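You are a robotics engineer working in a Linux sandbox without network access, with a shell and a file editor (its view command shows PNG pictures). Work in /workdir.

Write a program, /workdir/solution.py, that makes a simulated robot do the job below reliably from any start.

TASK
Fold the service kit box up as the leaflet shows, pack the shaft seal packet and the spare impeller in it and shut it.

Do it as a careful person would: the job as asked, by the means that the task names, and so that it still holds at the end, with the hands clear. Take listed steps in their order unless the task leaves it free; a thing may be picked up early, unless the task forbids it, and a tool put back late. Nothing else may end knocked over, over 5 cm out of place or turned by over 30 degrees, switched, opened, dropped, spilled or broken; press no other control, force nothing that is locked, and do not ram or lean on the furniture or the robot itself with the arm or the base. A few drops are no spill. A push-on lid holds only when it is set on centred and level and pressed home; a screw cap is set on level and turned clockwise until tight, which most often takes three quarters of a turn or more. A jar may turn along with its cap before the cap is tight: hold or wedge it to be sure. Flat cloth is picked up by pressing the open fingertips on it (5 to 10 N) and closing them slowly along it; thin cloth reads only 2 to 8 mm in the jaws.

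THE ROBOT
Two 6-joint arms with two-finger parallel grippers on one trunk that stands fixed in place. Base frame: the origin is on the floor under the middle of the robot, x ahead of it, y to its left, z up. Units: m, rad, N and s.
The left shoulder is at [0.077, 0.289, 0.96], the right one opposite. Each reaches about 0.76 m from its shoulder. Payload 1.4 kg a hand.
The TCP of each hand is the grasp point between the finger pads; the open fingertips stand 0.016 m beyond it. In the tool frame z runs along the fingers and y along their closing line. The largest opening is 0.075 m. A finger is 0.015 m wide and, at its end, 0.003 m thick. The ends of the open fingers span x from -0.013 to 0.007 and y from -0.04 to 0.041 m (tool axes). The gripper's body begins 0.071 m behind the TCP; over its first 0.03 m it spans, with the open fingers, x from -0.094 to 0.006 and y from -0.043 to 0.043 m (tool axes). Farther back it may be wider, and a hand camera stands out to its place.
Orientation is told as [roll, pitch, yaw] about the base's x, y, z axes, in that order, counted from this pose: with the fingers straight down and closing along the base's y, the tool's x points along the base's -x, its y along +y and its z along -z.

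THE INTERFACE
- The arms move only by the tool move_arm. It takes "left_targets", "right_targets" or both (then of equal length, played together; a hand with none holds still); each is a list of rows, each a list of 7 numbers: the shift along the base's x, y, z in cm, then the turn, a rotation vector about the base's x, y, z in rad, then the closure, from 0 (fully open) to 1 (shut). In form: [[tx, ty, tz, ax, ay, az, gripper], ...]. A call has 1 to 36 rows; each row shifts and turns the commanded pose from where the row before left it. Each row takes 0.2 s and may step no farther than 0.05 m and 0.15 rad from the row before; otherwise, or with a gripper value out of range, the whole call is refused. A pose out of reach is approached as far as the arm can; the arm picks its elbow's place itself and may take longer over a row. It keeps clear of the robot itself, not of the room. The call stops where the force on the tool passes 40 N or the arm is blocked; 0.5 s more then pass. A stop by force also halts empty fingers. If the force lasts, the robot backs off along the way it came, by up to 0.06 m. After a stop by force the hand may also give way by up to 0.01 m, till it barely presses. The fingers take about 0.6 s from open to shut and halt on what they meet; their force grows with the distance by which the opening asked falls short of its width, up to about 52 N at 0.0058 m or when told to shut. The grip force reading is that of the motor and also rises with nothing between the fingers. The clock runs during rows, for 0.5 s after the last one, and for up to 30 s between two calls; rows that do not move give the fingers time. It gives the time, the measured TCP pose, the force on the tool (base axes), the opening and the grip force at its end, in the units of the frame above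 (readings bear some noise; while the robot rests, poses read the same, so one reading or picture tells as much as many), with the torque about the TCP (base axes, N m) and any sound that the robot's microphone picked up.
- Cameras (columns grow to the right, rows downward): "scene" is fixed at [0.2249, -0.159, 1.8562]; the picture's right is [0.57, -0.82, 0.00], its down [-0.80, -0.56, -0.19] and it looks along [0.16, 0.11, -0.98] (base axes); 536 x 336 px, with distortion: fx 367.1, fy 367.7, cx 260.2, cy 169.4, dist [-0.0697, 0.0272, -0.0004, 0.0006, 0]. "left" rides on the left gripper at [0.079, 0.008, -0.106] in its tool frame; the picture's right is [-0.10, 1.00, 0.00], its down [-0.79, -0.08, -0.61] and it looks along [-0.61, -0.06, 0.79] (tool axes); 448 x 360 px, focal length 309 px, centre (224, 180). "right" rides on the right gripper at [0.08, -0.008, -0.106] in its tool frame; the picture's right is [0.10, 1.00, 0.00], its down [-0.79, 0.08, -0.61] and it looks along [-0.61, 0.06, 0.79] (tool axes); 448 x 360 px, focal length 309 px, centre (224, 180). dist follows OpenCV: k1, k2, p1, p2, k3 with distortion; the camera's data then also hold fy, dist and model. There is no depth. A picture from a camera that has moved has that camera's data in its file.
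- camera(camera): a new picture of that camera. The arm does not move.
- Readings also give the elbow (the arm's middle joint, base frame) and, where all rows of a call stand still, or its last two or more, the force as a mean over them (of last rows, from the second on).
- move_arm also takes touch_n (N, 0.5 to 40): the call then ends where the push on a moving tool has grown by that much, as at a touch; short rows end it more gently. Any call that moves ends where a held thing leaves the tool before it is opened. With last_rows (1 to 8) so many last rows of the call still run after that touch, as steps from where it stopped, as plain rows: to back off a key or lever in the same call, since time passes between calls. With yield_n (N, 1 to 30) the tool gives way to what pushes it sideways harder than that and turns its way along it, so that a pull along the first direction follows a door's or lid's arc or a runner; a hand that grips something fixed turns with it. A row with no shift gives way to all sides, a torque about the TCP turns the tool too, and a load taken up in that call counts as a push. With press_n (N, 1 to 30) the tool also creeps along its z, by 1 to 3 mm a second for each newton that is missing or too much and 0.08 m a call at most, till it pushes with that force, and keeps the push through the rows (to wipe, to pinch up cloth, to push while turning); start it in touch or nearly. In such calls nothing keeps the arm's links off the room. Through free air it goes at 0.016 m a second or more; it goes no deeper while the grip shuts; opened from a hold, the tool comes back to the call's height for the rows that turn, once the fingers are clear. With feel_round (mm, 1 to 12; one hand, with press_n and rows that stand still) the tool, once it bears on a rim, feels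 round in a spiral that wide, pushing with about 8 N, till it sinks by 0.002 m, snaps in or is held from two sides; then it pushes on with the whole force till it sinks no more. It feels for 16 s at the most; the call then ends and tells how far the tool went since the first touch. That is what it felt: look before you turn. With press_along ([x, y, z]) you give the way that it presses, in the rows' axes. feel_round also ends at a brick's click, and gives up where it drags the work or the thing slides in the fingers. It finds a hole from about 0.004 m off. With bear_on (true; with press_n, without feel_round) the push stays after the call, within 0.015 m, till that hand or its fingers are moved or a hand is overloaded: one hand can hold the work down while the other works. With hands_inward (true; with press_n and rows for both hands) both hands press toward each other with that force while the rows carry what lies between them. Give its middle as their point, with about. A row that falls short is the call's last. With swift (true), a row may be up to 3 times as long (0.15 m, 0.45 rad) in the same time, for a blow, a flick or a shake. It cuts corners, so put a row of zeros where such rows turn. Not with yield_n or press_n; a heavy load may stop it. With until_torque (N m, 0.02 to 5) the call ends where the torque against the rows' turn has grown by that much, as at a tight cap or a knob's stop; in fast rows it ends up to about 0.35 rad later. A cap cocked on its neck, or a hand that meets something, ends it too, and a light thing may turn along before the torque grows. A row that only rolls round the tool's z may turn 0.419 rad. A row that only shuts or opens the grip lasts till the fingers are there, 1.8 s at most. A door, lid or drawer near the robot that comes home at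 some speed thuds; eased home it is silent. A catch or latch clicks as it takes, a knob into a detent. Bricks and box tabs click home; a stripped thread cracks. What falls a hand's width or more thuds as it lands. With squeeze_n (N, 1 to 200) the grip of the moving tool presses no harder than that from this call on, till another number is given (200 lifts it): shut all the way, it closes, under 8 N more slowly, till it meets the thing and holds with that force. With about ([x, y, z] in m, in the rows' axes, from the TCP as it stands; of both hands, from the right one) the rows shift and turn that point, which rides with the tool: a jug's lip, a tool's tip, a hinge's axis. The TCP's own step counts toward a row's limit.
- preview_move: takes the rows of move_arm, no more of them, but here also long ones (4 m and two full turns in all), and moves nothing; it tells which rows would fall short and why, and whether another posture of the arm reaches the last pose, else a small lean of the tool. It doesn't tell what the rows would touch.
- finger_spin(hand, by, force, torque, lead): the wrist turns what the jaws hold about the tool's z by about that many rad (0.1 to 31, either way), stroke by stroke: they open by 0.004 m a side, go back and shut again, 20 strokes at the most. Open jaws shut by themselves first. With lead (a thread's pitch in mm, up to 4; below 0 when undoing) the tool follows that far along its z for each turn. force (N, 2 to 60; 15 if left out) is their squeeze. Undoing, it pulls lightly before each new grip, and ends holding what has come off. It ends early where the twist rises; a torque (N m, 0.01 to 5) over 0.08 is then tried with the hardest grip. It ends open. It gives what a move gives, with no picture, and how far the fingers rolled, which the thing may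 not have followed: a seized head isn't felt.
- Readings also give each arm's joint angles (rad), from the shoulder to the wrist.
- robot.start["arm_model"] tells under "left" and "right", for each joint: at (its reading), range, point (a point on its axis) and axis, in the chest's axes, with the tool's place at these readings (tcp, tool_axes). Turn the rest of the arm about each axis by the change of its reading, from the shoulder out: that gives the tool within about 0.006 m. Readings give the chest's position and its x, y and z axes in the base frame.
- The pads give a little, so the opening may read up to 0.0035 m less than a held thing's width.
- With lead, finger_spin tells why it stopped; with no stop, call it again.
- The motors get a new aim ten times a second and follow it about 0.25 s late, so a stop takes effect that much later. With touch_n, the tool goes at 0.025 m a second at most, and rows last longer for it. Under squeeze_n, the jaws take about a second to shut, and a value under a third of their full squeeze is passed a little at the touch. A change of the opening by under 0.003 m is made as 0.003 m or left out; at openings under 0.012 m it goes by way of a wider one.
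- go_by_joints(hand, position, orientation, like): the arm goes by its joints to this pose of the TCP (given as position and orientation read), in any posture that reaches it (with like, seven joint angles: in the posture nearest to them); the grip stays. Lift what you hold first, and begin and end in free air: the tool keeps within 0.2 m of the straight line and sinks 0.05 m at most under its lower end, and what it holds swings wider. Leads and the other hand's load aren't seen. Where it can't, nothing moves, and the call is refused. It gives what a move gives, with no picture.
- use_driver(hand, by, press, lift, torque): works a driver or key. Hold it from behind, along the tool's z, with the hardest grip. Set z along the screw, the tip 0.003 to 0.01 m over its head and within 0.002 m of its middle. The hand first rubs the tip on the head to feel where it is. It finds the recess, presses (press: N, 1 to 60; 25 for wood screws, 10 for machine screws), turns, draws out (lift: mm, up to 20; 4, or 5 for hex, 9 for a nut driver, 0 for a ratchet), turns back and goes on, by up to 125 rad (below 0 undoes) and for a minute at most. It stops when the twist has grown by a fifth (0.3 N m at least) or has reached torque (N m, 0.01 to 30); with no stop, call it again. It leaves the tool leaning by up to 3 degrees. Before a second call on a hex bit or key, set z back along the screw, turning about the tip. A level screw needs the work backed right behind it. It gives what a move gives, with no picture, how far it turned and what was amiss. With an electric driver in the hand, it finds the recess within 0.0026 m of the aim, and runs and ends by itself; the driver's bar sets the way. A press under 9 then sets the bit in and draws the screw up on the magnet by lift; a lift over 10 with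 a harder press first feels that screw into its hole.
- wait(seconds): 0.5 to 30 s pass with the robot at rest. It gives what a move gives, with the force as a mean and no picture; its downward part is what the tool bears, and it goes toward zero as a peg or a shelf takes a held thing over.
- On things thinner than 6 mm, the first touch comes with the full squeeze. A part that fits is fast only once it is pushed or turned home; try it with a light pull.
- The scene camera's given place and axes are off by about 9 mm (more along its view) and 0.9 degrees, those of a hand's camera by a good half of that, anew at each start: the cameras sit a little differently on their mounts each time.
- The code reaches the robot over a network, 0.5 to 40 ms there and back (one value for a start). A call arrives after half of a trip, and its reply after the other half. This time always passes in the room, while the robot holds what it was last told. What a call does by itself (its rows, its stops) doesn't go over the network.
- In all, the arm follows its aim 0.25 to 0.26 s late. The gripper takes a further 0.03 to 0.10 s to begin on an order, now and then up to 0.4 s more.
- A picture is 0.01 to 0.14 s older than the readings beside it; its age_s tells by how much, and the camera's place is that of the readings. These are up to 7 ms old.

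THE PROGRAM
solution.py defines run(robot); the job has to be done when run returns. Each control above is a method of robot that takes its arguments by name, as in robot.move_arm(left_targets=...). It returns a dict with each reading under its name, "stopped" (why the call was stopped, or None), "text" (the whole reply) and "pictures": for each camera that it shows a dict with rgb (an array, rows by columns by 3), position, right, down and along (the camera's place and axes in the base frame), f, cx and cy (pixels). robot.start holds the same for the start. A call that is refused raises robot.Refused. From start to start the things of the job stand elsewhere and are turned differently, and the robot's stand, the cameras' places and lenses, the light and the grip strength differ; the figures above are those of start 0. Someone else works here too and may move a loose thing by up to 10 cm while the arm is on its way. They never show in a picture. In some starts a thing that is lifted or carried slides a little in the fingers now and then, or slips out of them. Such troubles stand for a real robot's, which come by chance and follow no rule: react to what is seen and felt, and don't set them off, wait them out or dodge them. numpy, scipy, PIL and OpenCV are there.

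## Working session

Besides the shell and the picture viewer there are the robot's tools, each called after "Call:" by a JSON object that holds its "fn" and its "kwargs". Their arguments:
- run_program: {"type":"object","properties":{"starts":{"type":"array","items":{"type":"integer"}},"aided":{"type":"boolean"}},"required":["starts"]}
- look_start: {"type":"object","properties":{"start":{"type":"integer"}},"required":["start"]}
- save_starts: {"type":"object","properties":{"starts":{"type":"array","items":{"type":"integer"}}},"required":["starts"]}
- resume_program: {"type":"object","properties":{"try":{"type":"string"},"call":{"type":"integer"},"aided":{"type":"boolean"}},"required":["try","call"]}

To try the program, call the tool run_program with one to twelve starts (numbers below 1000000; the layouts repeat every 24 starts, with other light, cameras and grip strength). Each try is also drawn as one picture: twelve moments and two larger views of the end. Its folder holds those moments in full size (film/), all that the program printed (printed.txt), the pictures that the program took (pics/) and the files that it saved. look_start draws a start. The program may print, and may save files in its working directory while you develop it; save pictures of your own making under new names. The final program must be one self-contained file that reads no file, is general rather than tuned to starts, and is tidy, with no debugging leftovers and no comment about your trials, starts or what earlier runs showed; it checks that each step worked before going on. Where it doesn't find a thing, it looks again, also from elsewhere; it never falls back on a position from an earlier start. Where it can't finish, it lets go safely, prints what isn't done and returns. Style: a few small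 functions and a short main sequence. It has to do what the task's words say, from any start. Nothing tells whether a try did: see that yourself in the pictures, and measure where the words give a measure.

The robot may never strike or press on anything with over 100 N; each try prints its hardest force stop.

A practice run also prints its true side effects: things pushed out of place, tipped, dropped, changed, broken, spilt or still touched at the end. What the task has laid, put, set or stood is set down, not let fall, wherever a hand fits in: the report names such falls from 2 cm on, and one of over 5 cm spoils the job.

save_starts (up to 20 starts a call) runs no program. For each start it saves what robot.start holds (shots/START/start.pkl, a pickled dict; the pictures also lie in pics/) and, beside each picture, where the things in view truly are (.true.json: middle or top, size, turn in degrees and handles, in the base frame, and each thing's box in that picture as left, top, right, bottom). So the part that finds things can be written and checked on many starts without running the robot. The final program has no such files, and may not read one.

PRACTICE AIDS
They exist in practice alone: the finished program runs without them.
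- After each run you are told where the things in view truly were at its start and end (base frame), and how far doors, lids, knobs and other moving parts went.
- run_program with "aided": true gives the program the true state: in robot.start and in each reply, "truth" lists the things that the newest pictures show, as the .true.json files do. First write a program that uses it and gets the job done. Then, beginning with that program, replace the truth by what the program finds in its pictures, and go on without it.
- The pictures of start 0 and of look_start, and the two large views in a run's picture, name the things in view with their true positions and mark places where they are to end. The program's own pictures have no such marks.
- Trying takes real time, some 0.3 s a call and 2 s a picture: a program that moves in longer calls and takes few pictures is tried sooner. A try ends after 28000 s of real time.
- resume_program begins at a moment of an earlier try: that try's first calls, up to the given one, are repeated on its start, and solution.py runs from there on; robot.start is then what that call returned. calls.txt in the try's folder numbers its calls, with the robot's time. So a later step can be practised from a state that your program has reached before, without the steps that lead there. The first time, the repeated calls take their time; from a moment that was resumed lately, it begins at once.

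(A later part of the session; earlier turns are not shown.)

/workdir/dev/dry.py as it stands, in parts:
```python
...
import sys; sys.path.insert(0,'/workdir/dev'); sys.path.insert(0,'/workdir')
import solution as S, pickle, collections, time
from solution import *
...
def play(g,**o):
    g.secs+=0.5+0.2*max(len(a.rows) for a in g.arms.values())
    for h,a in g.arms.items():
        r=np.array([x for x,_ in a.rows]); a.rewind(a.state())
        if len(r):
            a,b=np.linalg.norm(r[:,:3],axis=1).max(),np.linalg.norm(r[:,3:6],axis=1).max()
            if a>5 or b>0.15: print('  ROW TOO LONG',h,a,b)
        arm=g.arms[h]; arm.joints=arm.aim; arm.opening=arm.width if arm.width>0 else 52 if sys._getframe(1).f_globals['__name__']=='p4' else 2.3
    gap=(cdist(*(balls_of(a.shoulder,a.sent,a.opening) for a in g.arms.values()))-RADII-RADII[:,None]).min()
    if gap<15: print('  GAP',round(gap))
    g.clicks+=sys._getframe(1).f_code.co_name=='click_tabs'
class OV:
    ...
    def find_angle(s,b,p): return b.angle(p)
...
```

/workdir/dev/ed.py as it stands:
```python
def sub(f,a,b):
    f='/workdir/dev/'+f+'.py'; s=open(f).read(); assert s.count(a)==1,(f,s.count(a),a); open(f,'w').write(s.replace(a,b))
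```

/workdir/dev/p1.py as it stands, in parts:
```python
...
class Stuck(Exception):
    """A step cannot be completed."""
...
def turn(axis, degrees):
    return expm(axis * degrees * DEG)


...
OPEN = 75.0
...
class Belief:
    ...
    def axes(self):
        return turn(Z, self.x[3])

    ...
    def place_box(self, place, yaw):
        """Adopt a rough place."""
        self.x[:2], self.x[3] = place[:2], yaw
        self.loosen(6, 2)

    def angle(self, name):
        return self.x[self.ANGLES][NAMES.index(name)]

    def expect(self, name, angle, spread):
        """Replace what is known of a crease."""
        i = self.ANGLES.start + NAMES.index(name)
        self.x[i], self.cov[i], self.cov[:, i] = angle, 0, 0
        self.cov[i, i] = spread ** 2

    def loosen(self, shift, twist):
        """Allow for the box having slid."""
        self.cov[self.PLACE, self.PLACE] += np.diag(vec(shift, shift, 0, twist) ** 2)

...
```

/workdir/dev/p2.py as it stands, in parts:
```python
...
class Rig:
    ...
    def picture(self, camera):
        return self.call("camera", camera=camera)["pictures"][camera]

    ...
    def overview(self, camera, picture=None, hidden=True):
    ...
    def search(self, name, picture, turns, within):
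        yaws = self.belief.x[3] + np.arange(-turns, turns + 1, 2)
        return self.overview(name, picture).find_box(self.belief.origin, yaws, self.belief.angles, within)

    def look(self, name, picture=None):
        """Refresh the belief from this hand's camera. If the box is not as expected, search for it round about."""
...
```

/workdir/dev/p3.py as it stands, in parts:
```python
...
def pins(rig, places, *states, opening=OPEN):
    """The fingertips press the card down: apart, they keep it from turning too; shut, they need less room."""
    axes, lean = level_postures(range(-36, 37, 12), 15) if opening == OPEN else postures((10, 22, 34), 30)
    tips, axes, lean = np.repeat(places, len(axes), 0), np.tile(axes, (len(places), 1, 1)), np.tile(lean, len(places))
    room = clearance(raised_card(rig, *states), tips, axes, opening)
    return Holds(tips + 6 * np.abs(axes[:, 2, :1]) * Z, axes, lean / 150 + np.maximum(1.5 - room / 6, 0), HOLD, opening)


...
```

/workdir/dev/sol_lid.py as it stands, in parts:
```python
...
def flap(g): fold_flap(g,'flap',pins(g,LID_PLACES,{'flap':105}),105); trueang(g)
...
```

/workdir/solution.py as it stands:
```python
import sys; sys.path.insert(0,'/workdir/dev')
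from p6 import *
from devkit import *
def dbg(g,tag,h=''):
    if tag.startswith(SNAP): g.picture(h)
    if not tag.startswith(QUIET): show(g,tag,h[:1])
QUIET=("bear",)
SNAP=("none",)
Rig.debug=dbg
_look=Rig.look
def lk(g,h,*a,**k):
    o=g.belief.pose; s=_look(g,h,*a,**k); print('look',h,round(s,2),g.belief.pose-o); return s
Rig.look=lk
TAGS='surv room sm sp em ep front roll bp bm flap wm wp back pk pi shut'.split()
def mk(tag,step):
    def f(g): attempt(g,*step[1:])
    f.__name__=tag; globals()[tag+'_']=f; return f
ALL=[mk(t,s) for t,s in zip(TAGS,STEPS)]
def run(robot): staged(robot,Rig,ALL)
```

View /workdir/runs/131_start1307/film.png

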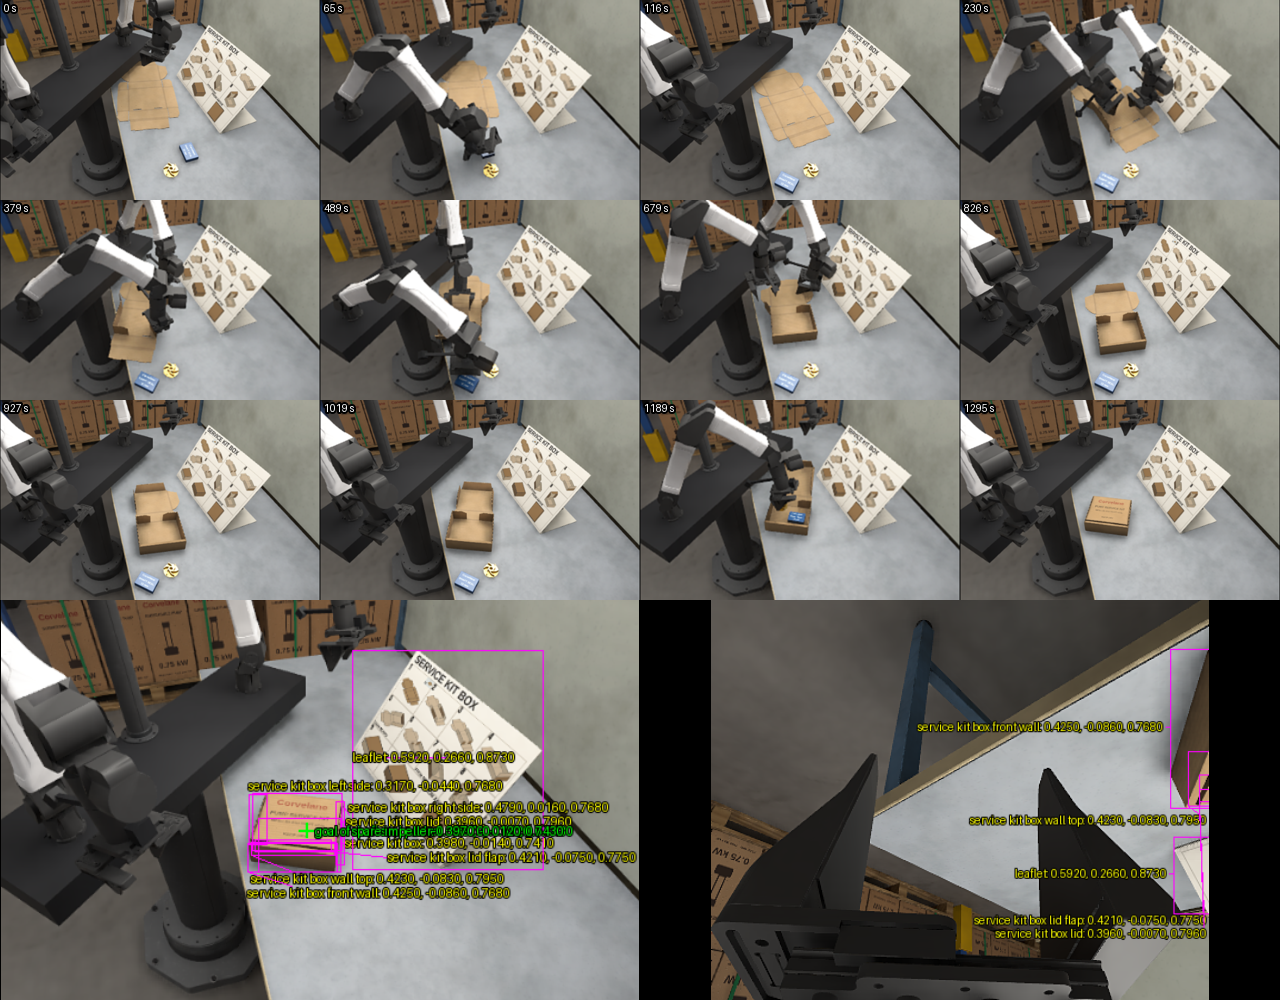

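```bash
cd /workdir/dev; for i in 2 3 4 5 6; do cp p$i.py p${i}_131.py; done; cat > e1.py <<'E'
from ed import sub
sub('p3','''    picture = rig.picture(name)
    rig.belief.loosen(3, 1)
    rig.belief.expect(panel, rig.overview(name, picture).find_angle(rig.belief, panel), 6)
    print("coarse", rig.belief.angle(panel), end=" ")
    rig.look(name, picture)
    print("measure", panel, round(rig.belief.angle(panel)))
''','''    picture, belief = rig.picture(name), rig.belief
    expected = belief.angle(panel)
    belief.loosen(3, 1)
    for _ in range(2):
        belief.expect(panel, rig.overview(name, picture).find_angle(belief, panel), 6)
        print("coarse", belief.angle(panel), end=" ")
        if rig.look(name, picture) > 0.55:
            print("measure", panel, round(belief.angle(panel)))
            return
        belief.expect(panel, expected, 6)
        belief.place_box(*rig.search(name, picture, 12, 50)[:2])
    raise Stuck(f"the {panel} is not to be seen")
''')
sub('p3','''    crease = rig.at(name)[0] * [1, 1, 0] + edge[2] * Z - flap.length * out
''','''    if (edge - rig.at(name)[0]) @ out > 14:
        rig.to(name, edge + 9 * out, force=0 * Z)
        rig.play()
        raise Stuck("a flap's edge was not felt")
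    crease = rig.at(name)[0] * [1, 1, 0] + edge[2] * Z - flap.length * out
''')
sub('p3','''        T = turn(np.cross(out, Z), angle)
        rig.to(name, crease + flap.length * T @ out, force=T @ (flap.bend * min(0.08 + angle / 16.5, 1) * Z - press * out))
''','''        T, up, inward = turn(np.cross(out, Z), angle), min(0.08 + angle / 16.5, 1), min(1.18 - angle / 90, 1)
        rig.to(name, crease + flap.length * T @ out, force=T @ (up * flap.bend * Z - inward * press * out))
''')
sub('p3','if short > 10:','if short > 7:')
sub('p3','min((short - 5) / 9, 1.3)','min((short - 3) / 9, 1.3)')
sub('p6','''    """Holds with a fingertip well out on the lid, but short of its flap."""
    holds = pins(rig, places, state)
    foremost = holds.tips[:, 1] + OPEN / 2 * np.abs(holds.axes[:, 1, 1])
    return holds._replace(cost=holds.cost + np.maximum(190 - foremost, 0) / 40 + np.maximum(foremost - 252, 0) / 10)
''','''    """Holds with a fingertip well out on the lid, but short of its flap, and one well clear of its right wing."""
    holds = pins(rig, places, state)
    leftmost, foremost, _ = (holds.tips + OPEN / 2 * np.abs(holds.axes[:, :, 1]) * (Y - X)).T
    faults = np.maximum([(190 - foremost) / 40, (foremost - 252) / 10, (leftmost - 48) / 40], 0)
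    return holds._replace(cost=holds.cost + faults.sum(0))
''')
sub('p5','if angle > 85 and height < 58','if angle > 87 and height < 58')
E
python e1.py; grep -n -A8 'def place_box\|def loosen\|def expect' p1.py; cd ..; for s in 1300 1307 1302; do python dev/dry.py 131_start${s}_bm flap wm wp 2>&1 | grep -v peer| cut -c1-150; done
```

```text
400:    def place_box(self, place, yaw):
401-        """Adopt a rough place."""
402-        self.x[:2], self.x[3] = place[:2], yaw
403-        self.loosen(6, 2)
404-
405-    def angle(self, name):
406-        return self.x[self.ANGLES][NAMES.index(name)]
407-
408:    def expect(self, name, angle, spread):
409-        """Replace what is known of a crease."""
410-        i = self.ANGLES.start + NAMES.index(name)
411-        self.x[i], self.cov[i], self.cov[:, i] = angle, 0, 0
412-        self.cov[i, i] = spread ** 2
413-
414:    def loosen(self, shift, twist):
415-        """Allow for the box having slid."""
416-        self.cov[self.PLACE, self.PLACE] += np.diag(vec(shift, shift, 0, twist) ** 2)
417-
418-    def folded(self):
419-        return fold_up(self.origin, self.x[3], self.x[self.ANGLES])
420-
421-    def outline(self):
422-        return box_outline(self.origin, self.x[3], self.angles)
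share 1.39 left (0, 180, 6, -28) hold [-40.  165.    6.5] [ 4.2  4.2 -8.1] [-5.7 -5.7 -5.9]
coarse 79.725 == flap 0.9 49 [ 561. -216.] [ 738. -178.]
bring wing- [406.9  51.4  27.6] [491.8   8.3  38.1]
slide left 1.47 [-86.5  48.   26.5] [ 55.3 -77.6   0. ] 10
share 1.7 right (-20, 0, -6, -28) hold [ 60.  220.    4.2] [-1.8  1.  -9.8] [-8.5  4.9  2.1]
  GAP 11
coarse 90.52 == wm 1.5 92 [ 561. -216.] [ 738. -178.]
share 1.41 left (-20, 180, 6, -18) hold [-30. 197.   3.] [ 1.7  0.  -9.8] [ -0. -10.  -0.]
coarse 90.52 == wp 0.7 76 [ 561. -216.] [ 738. -178.]
share 0.97 left (35, 180, 6, -28) hold [  0.  165.    6.5] [ 5.1  2.9 -8.1] [-7.  -4.  -5.9]
coarse 79.725 == flap 0.9 49 [ 529. -264.] [ 581. -183.]
bring wing- [422.3 -37.2  38. ] [470.2 -57.5  40.3]
slide left 1.43 [-86.5  48.   26.5] [ 25.2 -45.4   0. ] 2
share 1.75 right (4, 0, -12, -28) hold [ 80.  220.    4.2] [-1.   1.8 -9.8] [-4.9  8.5  2.1]
  GAP 3
  GAP 14
  GAP 11
  GAP 10
coarse 90.52 == wm 1.6 93 [ 529. -264.] [ 581. -183.]
bring wing+ [470.6 -57.9  40.3] [434.5 -69.8  25.1]
slide left 1.41 [-86.5  48.   26.5] [-35.2  14.4   0. ] -15
share 1.01 left (-20, 180, 6, -18) hold [-30.  197.    3.5] [ 1.5 -0.9 -9.8] [ -0.1 -10.    0.9]
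  GAP 7
  GAP 15
  GAP 14
  GAP 13
  GAP 13
  GAP 13
  GAP 12
  GAP 12
  GAP 11
  GAP 11
  GAP 11
  GAP 11
  GAP 11
  GAP 11
  GAP 11
  GAP 12
coarse 90.52 == wp 0.9 93 [ 529. -264.] [ 581. -183.]
share 1.4 left (0, 180, 6, -28) hold [-40.  165.    6.5] [ 4.2  4.2 -8.1] [-5.7 -5.7 -5.9]
coarse 79.725 == flap 0.9 49 [ 597. -199.] [669. -64.]
bring wing- [409.6  58.   25.2] [493.8   5.6  37. ]
slide left 1.47 [-86.5  48.   26.5] [ 53.9 -83.2   0. ] 12
share 1.7 right (-20, 0, -6, -28) hold [ 60.  220.    4.2] [-1.8  1.  -9.8] [-8.5  4.9  2.1]
  GAP 9
coarse 90.52 == wm 1.5 92 [ 597. -199.] [669. -64.]
share 1.33 left (-20, 180, 6, -18) hold [-30. 197.   3.] [ 1.7  0.  -9.8] [ -0. -10.  -0.]
coarse 90.52 == wp 0.7 77 [ 597. -199.] [669. -64.]
```

```bash
cd /workdir; sed -i "s/if gap<15: print('  GAP',round(gap))/if gap<int(os.environ.get('GAP',15)): print('  GAP',round(gap),sys._getframe(1).f_code.co_name,end=';')/; s/^import solution as S,/import os, solution as S,/" dev/dry.py; for s in 1300 1307 1302 1304 1311; do GAP=20 python dev/dry.py 131_start${s}_flap wm 2>&1 | grep -v 'peer\|bring\|slide'| cut -c1-150; done; cp dev/p6.py /tmp/p6.py; cp dev/p6_131.py dev/p6.py; echo OLD;  for s in 1300 1307 1302 1304 1311; do GAP=20 python dev/dry.py 131_start${s}_flap wm 2>&1 | grep -v 'peer\|bring\|slide'| cut -c1-150; done; cp /tmp/p6.py dev/p6.py; grep -h -B3 'would meet' runs/12[4-9]*/log.txt runs/13*/log.txt | grep -E 'meet' | sed 's/.*(row/row/' | cut -c1-100
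```

```text
share 1.7 right (-20, 0, -6, -28) hold [ 60.  220.    4.2] [-1.8  1.  -9.8] [-8.5  4.9  2.1]
  GAP 11 lift_edge;  GAP 19 sweep;coarse 90.52 == wm 1.7 92 [ 561. -216.] [ 738. -178.]
share 1.75 right (4, 0, -12, -28) hold [ 80.  220.    4.2] [-1.   1.8 -9.8] [-4.9  8.5  2.1]
  GAP 3 lift_edge;  GAP 20 sweep;  GAP 17 sweep;  GAP 14 sweep;  GAP 11 sweep;  GAP 10 sweep;  GAP 16 sweep;coarse 90.52 == wm 1.6 93 [ 529. -264.] [ 
share 1.7 right (-20, 0, -6, -28) hold [ 60.  220.    4.2] [-1.8  1.  -9.8] [-8.5  4.9  2.1]
  GAP 9 lift_edge;coarse 90.52 == wm 1.5 92 [ 597. -199.] [669. -64.]
share 1.72 right (-20, 0, -6, -28) hold [ 60.  220.    4.2] [-1.8  1.  -9.8] [-8.5  4.9  2.1]
  GAP 6 lift_edge;  GAP 10 sweep;  GAP 10 sweep;  GAP 13 sweep;  GAP 13 sweep;  GAP 14 sweep;  GAP 13 sweep;  GAP 15 sweep;  GAP 20 sweep;coarse 90.52
share 1.49 right (-20, 0, -6, -28) hold [ 80.  220.    6.5] [ 1.5 -5.7 -8.1] [-2.1  7.8 -5.9]
  GAP 5 lift_edge;  GAP 18 sweep;  GAP 16 sweep;  GAP 15 sweep;  GAP 14 sweep;  GAP 13 sweep;  GAP 18 sweep;coarse 90.52 == wm 1.6 94 [ 529. -248.] [ 
OLD
share 1.86 right (-20, 0, 0, -28) hold [ 80.  220.    4.2] [-1.8  1.  -9.8] [-8.5  4.9  2.1]
coarse 90.52 == wm 1.6 92 [ 561. -216.] [ 738. -178.]
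share 1.82 right (-8, 0, -6, -28) hold [ 80. 185.   3.] [  0.   0. -10.] [-7.1  7.1  0. ]
  GAP 14 lift_edge;  GAP -21 lift_edge;  GAP 9 sweep;  GAP 3 sweep;  GAP 7 sweep;  GAP 9 sweep;  GAP 5 sweep;  GAP 14 sweep;  GAP 18 sweep;coarse 90.5
share 1.84 right (-20, 0, -6, -28) hold [ 80.  220.    4.2] [-1.8  1.  -9.8] [-8.5  4.9  2.1]
coarse 90.52 == wm 1.6 92 [ 597. -199.] [669. -64.]
share 1.82 right (-20, 0, -6, -28) hold [ 80.  220.    4.2] [-1.8  1.  -9.8] [-8.5  4.9  2.1]
  GAP 17 lift_edge;  GAP 15 sweep;  GAP 14 sweep;  GAP 18 sweep;  GAP 19 sweep;coarse 90.52 == wm 1.6 93 [ 596. -159.] [ 660. -264.]
share 1.77 right (-20, 0, -6, -28) hold [ 80. 205.   3.] [  0.   0. -10.] [-8.7  5.   0. ]
  GAP 12 lift_edge;  GAP 17 sweep;  GAP 16 sweep;  GAP 19 sweep;coarse 90.52 == wm 1.6 95 [ 529. -248.] [ 417. -264.]
row 9: the arm would meet the other arm; short by 0.006 m and 0.0 rad)']
row 1: the arm would meet the other arm; short by 0.009 m and 0.035 rad)']
row 1: the arm would meet the other arm; short by 0.01 m and 0.035 rad)']
row 1: the arm would meet the other arm; short by 0.009 m and 0.035 rad)']
row 10: the arm would meet the other arm; short by 0.004 m and 0.0 rad)']
row 10: the arm would meet the other arm; short by 0.003 m and 0.0 rad)', 'stopped in row 11 (right 
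row 8: the arm would meet the other arm; short by 0.004 m and 0.0 rad)']
row 9: the arm would meet the other arm; short by 0.006 m and 0.0 rad)']
row 5: the arm would meet the other arm; short by 0.006 m and 0.0 rad)']
row 5: the arm would meet the robot's body; short by 0.006 m and 0.0 rad)"]
row 14: the arm would meet the robot's body; short by 0.018 m and 0.105 rad)"]
row 2: the arm would meet the robot's body; short by 0.003 m and 0.0 rad)"]
row 7: the arm would meet the robot's body; short by 0.007 m and 0.035 rad)"]
row 6: the arm would meet the robot's body; short by 0.003 m and 0.017 rad)"]
row 9: the arm would meet the robot's body; short by 0.018 m and 0.105 rad)"]
row 7: the arm would meet the other arm; short by 0.019 m and 0.07 rad)']
row 16: the arm would meet the other arm; short by 0.007 m and 0.0 rad)']
row 3: the arm would meet the other arm; short by 0.01 m and 0.0 rad)']
```

```bash
cd /workdir; cat solution.py | head -80; wc -l dev/p*.py | tail -30
```

```text
import sys; sys.path.insert(0,'/workdir/dev')
from p6 import *
from devkit import *
def dbg(g,tag,h=''):
    if tag.startswith(SNAP): g.picture(h)
    if not tag.startswith(QUIET): show(g,tag,h[:1])
QUIET=("bear",)
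SNAP=("none",)
Rig.debug=dbg
_look=Rig.look
def lk(g,h,*a,**k):
    o=g.belief.pose; s=_look(g,h,*a,**k); print('look',h,round(s,2),g.belief.pose-o); return s
Rig.look=lk
TAGS='surv room sm sp em ep front roll bp bm flap wm wp back pk pi shut'.split()
def mk(tag,step):
    def f(g): attempt(g,*step[1:])
    f.__name__=tag; globals()[tag+'_']=f; return f
ALL=[mk(t,s) for t,s in zip(TAGS,STEPS)]
def run(robot): staged(robot,Rig,ALL)
   712 dev/p3_131.py
   237 dev/p3_old.py
   309 dev/p3_pinch.py
   236 dev/p3_pump.py
   280 dev/p3_two.py
   303 dev/p4.py
   249 dev/p4_119.py
   287 dev/p4_121.py
   287 dev/p4_123.py
   289 dev/p4_124.py
   289 dev/p4_129.py
   302 dev/p4_130.py
   303 dev/p4_131.py
   201 dev/p5.py
   186 dev/p5_121.py
   186 dev/p5_123.py
   186 dev/p5_124.py
   186 dev/p5_129.py
   194 dev/p5_130.py
   201 dev/p5_131.py
   253 dev/p6.py
   232 dev/p6_119.py
   231 dev/p6_121.py
   232 dev/p6_123.py
   251 dev/p6_124.py
   251 dev/p6_129.py
   252 dev/p6_130.py
   252 dev/p6_131.py
    73 dev/plan.py
 19571 total
```

```bash
cd /workdir/dev; cat p6.py
```

```text
from p5 import *
from contextlib import suppress

# ---------------------------------------------------------------- the job


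def map_table(rig, overview):
    box = rig.box_cells(overview.eye)
    table = overview.find_table(box)
    rig.table, rig.leaflet = filled(table | ~grown(~box, 12)), overview.find_leaflet(box, table | box)
    if rig.leaflet.any():
        rig.leaflet_distance = distance_to(rig.leaflet) - distance_to(~rig.leaflet)
        toward = GRID[rig.leaflet] - rig.belief.origin
        rig.leaflet_lean = 0.4 * unit(toward[np.linalg.norm(toward, axis=1).argmin()] * [1, 1, 0])


def see_blank(rig, overview):
    """Search all the table for the flat blank, and tell whether it was seen."""
    place, yaw, _ = overview.find_box(vec(420, 100, TABLE), range(-180, 180, 4), rig.belief.angles, 400)
    place, yaw, agrees = overview.find_box(place, yaw + np.arange(-4, 4.1), rig.belief.angles, 30)
    if agrees > 0.7:
        rig.belief.place_box(place, yaw)
        rig.use_box_frame()
    return agrees > 0.7


def survey(rig):
    """Find the blank, learn the errors of both arms and of the scene camera on it, map the table and find the items."""
    before = rig.robot.start["pictures"]["scene"]
    withdraw(rig, *HANDS)
    picture, hidden = rig.picture("scene"), rig.hidden_at_start
    picture = dict(picture, rgb=np.where(hidden[..., None], picture["rgb"], before["rgb"]))
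    from_above = see_blank(rig, rig.overview("scene", picture, hidden))
    if not from_above and not look_around(rig, lambda name: see_blank(rig, rig.overview(name))):
        raise Stuck("the blank is not to be seen")
    place = rig.belief.origin
    map_table(rig, rig.overview("scene", picture, hidden))
    for name in HANDS:
        calibrate(rig, name)
        withdraw(rig, name)
    rig.scene_shift = rig.scene_shift + from_above * (rig.belief.origin - place) * [1, 1, 0]
    map_table(rig, rig.overview("scene", picture, hidden))
    look_down(rig, *VANTAGES[0])
    rig.table = filled(rig.table | rig.overview("right").find_table(rig.table))
    rig.table_depth = distance_to(~rig.table) - distance_to(rig.table)
    rig.items = {item: (vec(900, 0, TABLE), 0) for item in SIZES}
    for item in SIZES:
        find_item(rig, item)


# Where the arms can do each step: poses of the box (x, y, yaw) that span such a region, the handiest first.
# Then the points of the box that need the table under them, with the margin that each wants.
BAYS = {
    "sides": ([(405, 70, 62), (400, 0, 60), (385, 160, 55), (455, 130, 75), (430, 20, 74), (360, 50, 58), (420, 170, 64)],
              [(-149, 0, 35), (149, 0, 35), (0, 50, 60)]),
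    "ear-": ([(405, 70, 55), (400, -70, 25), (400, 60, 28), (500, -40, 30), (385, 160, 55), (440, 110, 68), (380, 0, 62)],
             [(0, 20, 60)]),
    "ear+": ([(375, -10, 12), (345, -60, 30), (345, 50, 12), (350, 85, -5), (400, -60, 15), (400, 35, -5), (425, -20, -5)],
             [(0, 20, 60), (0, 160, 40)]),
    "front": ([(412, 60, 27), (350, -50, 30), (360, 130, 20), (420, 130, 30), (470, 50, 20), (450, -50, 0), (370, 90, 0)],
              [(0, -195, 35), (-45, -72, 20), (0, 20, 60)]),
    "back ear+": ([(412, 60, 27), (360, -40, 30), (370, 130, 10), (435, 50, 25), (430, 135, 25), (400, 130, 42)],
                  [(0, 20, 60)]),
    "flap": ([(412, 60, 27), (405, -60, 25), (405, 95, 28), (420, 110, 40), (500, -50, 22), (490, 50, 28), (420, -60, 40)],
             [(0, 326, 35), (0, 200, 60), (0, 0, 50)]),
    "wing-": ([(485, 0, 39), (440, -80, 42), (445, 110, 45), (480, 130, 55), (560, -50, 29), (560, 10, 36), (510, -70, 32)],
              [(-136, 215, 35), (0, 0, 50)]),
    "wing+": ([(485, 0, 39), (434, -70, 25), (434, 35, 25), (470, 35, 38), (525, -30, 40), (500, 40, 41), (445, -10, 12)],
              [(0, 215, 60), (0, 0, 50)]),
    "back": ([(422, 48, 8), (400, 130, 5), (455, 50, 8), (450, 130, 20), (440, -30, 0), (360, -40, 7), (435, 85, 15),
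              (365, -60, 0)],
             [(-86, 0, 15), (0, 0, 60)]),
    "lid": ([(415, 30, 12), (360, -60, 25), (360, 85, 15), (420, 70, 25), (460, -10, 10), (440, -60, 0), (400, 40, 0),
             (440, 55, 8)],
            [(-60, -60, 15), (0, 0, 60)]),
}
ROLLED = np.array([90 * (n.startswith(("side", "front")) or n in ("top", "inner")) for n in NAMES])


def best_pose(rig, bay, now, angles):
    """The pose in a bay where the box is well borne and clear of the leaflet; the present one if it will do."""
    corners, supports = (np.array(part, float) for part in BAYS[bay])
    poses = np.random.default_rng(0).dirichlet(np.full(len(corners), 0.2), 1500) @ corners
    outside = np.linalg.norm((poses - now) / POSE_SCALE, axis=1).min() > 1
    poses = np.r_[[now], poses]

    def placed(points):
        return poses[:, None] * [1, 1, 0] + points @ expm(poses[:, 2:] * DEG * Z).swapaxes(1, 2)

    overhang = np.maximum(supports[:, 2] - lookup(rig.table_depth, placed(supports * [1, 1, 0])), 0).sum(1)
    leaflet = lookup(rig.leaflet_distance, placed(box_outline(0 * Z, 0, angles)[::8]), 999).min(1)
    cost = overhang / 12 + (np.maximum(70 - leaflet, 0) / 30) ** 2 + np.linalg.norm((poses - corners[0]) / POSE_SCALE, axis=1) / 15
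    cost[0] += 99 if outside else -0.9
    return poses[cost.argmin()]


def swept(start, goal, angles):
    """The cells that the box passes over between two poses."""
    return silhouette([hull for x, y, yaw in np.linspace(start, goal, 8) for hull in box_hulls(vec(x, y, TABLE), yaw, angles)])


def room_needed(rig, first):
    """The part of the table that the box will need from one bay on."""
    cells, now, bays = rig.box_cells(), rig.belief.pose, list(BAYS)
    for k in range(bays.index(first), len(bays)):
        angles = ROLLED * (k > bays.index("front"))
        before, now = now, best_pose(rig, bays[k], now, angles)
        cells |= swept(before, now, angles)
    return cells


def clear_way(rig, way, bay):
    """Put aside any item that lies in the way, unless it is in the box."""
    for item in rig.items:
        for _ in range(4):
            see_item(rig, item, "scene", 1000)
            gap = lookup(distance_to(way), rig.items[item][0][None])
            if gap > RADIUS[item] + 14 or np.linalg.norm(item_place(rig, item)) < 75:
                break
            put_aside(rig, item, way, room_needed(rig, bay))


def bring_box(rig, bay):
    """Move the box to where the arms can do the next step."""
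    for _ in range(8):
        now = rig.belief.pose
        goal = best_pose(rig, bay, now, rig.belief.angles)
        if np.linalg.norm((goal - now) / POSE_SCALE) < 1:
            return
        print("bring", bay, now, goal)
        clear_way(rig, swept(now, goal, rig.belief.angles), bay)
        walls = [wall for wall in ("side+", "side-") if rig.belief.angle(wall) > 75]
        if walls:
            slide_box(rig, goal, grips(rig, walls))
        else:
            drag_blank(rig, now + (goal - now) / max(1, np.linalg.norm((goal - now) / vec(130, 130, 28))))
    raise Stuck("the box could not be brought within reach")


def make_room(rig):
    clear_way(rig, room_needed(rig, "sides"), "sides")


def fold_side(rig, panel):
    fold_flap(rig, panel, pins(rig, BASE_PLACES, {panel: 152}), 152, 82)


def lid_pins(rig, places, state):
    """Holds with a fingertip well out on the lid, but short of its flap, and one well clear of its right wing."""
    holds = pins(rig, places, state)
    leftmost, foremost, _ = (holds.tips + OPEN / 2 * np.abs(holds.axes[:, :, 1]) * (Y - X)).T
    faults = np.maximum([(190 - foremost) / 40, (foremost - 252) / 10, (leftmost - 48) / 40], 0)
    return holds._replace(cost=holds.cost + faults.sum(0))


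def fold_wing(rig, panel):
    if panel == "wing-":
        holds = lid_pins(rig, LID_PLACES + 20 * X, {panel: 138})
    else:
        holds = pins(rig, WING_HOLDS, {panel: 138}, opening=SHUT)
    fold_flap(rig, panel, holds, 152, 84)


def turn_ear(rig, m, n):
    panel = ("front" if n < 0 else "back") + " ear" + "+-"[m < 0]
    fold_ear(rig, m, n, grips(rig) if (m, n) == (1, 1) else pins(rig, np.r_[BASE_PLACES[::2], LID_PLACES], {panel: 141}))


def fold_front(rig):
    fold_flap(rig, "front", pins(rig, FRONT_HOLDS), 92, 22)


def fold_inner(rig):
    if rig.clicks < 2:
        if rig.retries:
            fold_front(rig)
        roll_front(rig, pins(rig, FRONT_HOLDS))
    rig.belief.loosen(3, 1)
    for panel in np.array(NAMES)[ROLLED > 0]:
        rig.belief.expect(panel, 90, 1.5)


def fold_lid_flap(rig):
    fold_flap(rig, "flap", lid_pins(rig, LID_PLACES, {"flap": 135}), 135, 66)


def raise_back(rig):
    if rig.retries:
        rig.belief.expect("lid", rig.belief.angle("lid"), 20)
    if not rig.retries or review(rig, "back") < 32:
        push_back_up(rig, lift_lid(rig))
    if review(rig, "back") < 30:
        raise Stuck("the back wall does not stay up")


STEPS = [
    ("find the blank and the items", None, survey),
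    ("make room on the table", None, make_room),
    ("fold the left side wall up", "sides", fold_side, "side-"),
    ("fold the right side wall up", "sides", fold_side, "side+"),
    ("turn the left front ear in", "ear-", turn_ear, -1, -1),
    ("turn the right front ear in", "ear+", turn_ear, 1, -1),
    ("fold the front wall up", "front", fold_front),
    ("roll the inner wall in till its tabs click", "front", fold_inner),
    ("turn the right back ear in", "back ear+", turn_ear, 1, 1),
    ("turn the left back ear in", "flap", turn_ear, -1, 1),
    ("fold the lid's flap", "flap", fold_lid_flap),
    ("fold the lid's left wing", "wing-", fold_wing, "wing-"),
    ("fold the lid's right wing", "wing+", fold_wing, "wing+"),
    ("fold the back wall up", "back", raise_back),
    ("pack the seal packet", "lid", pack, "packet"),
    ("pack the impeller", "lid", pack, "impeller"),
    ("shut the lid", "lid", shut_lid),
]


def let_go(rig):
    """Stop whatever was going on and take both hands away, the higher one first unless the other is in its way."""
    for name, arm in rig.arms.items():
        arm.rewind(arm.done)
        rig.to(name, force=0 * Z)
    for name in 2 * sorted(HANDS, key=lambda name: -rig.at(name)[0][2]):
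        with suppress(Stuck):
            withdraw(rig, name)


def attempt(rig, bay, step, *arguments):
    """Do a step; after a setback let go, look at the box again and try in another way."""
    for rig.retries in range(10):
        try:
            rig.jolts = 0
            if rig.retries:
                let_go(rig)
            if rig.retries and rig.table is not None:
                find_box_again(rig)
            if bay:
                bring_box(rig, bay)
            return step(rig, *arguments)
        except Stuck as trouble:
            setback = trouble
            rig.debug(f"SETBACK {trouble}", "left")
    raise setback


def run(robot):
    rig = Rig(robot)
    for k, (_, *step) in enumerate(STEPS):
        try:
            attempt(rig, *step)
        except Stuck as trouble:
            let_go(rig)
            print(f"Not done, as {trouble}: " + "; ".join(title for title, *_ in STEPS[k:]))
            return
```

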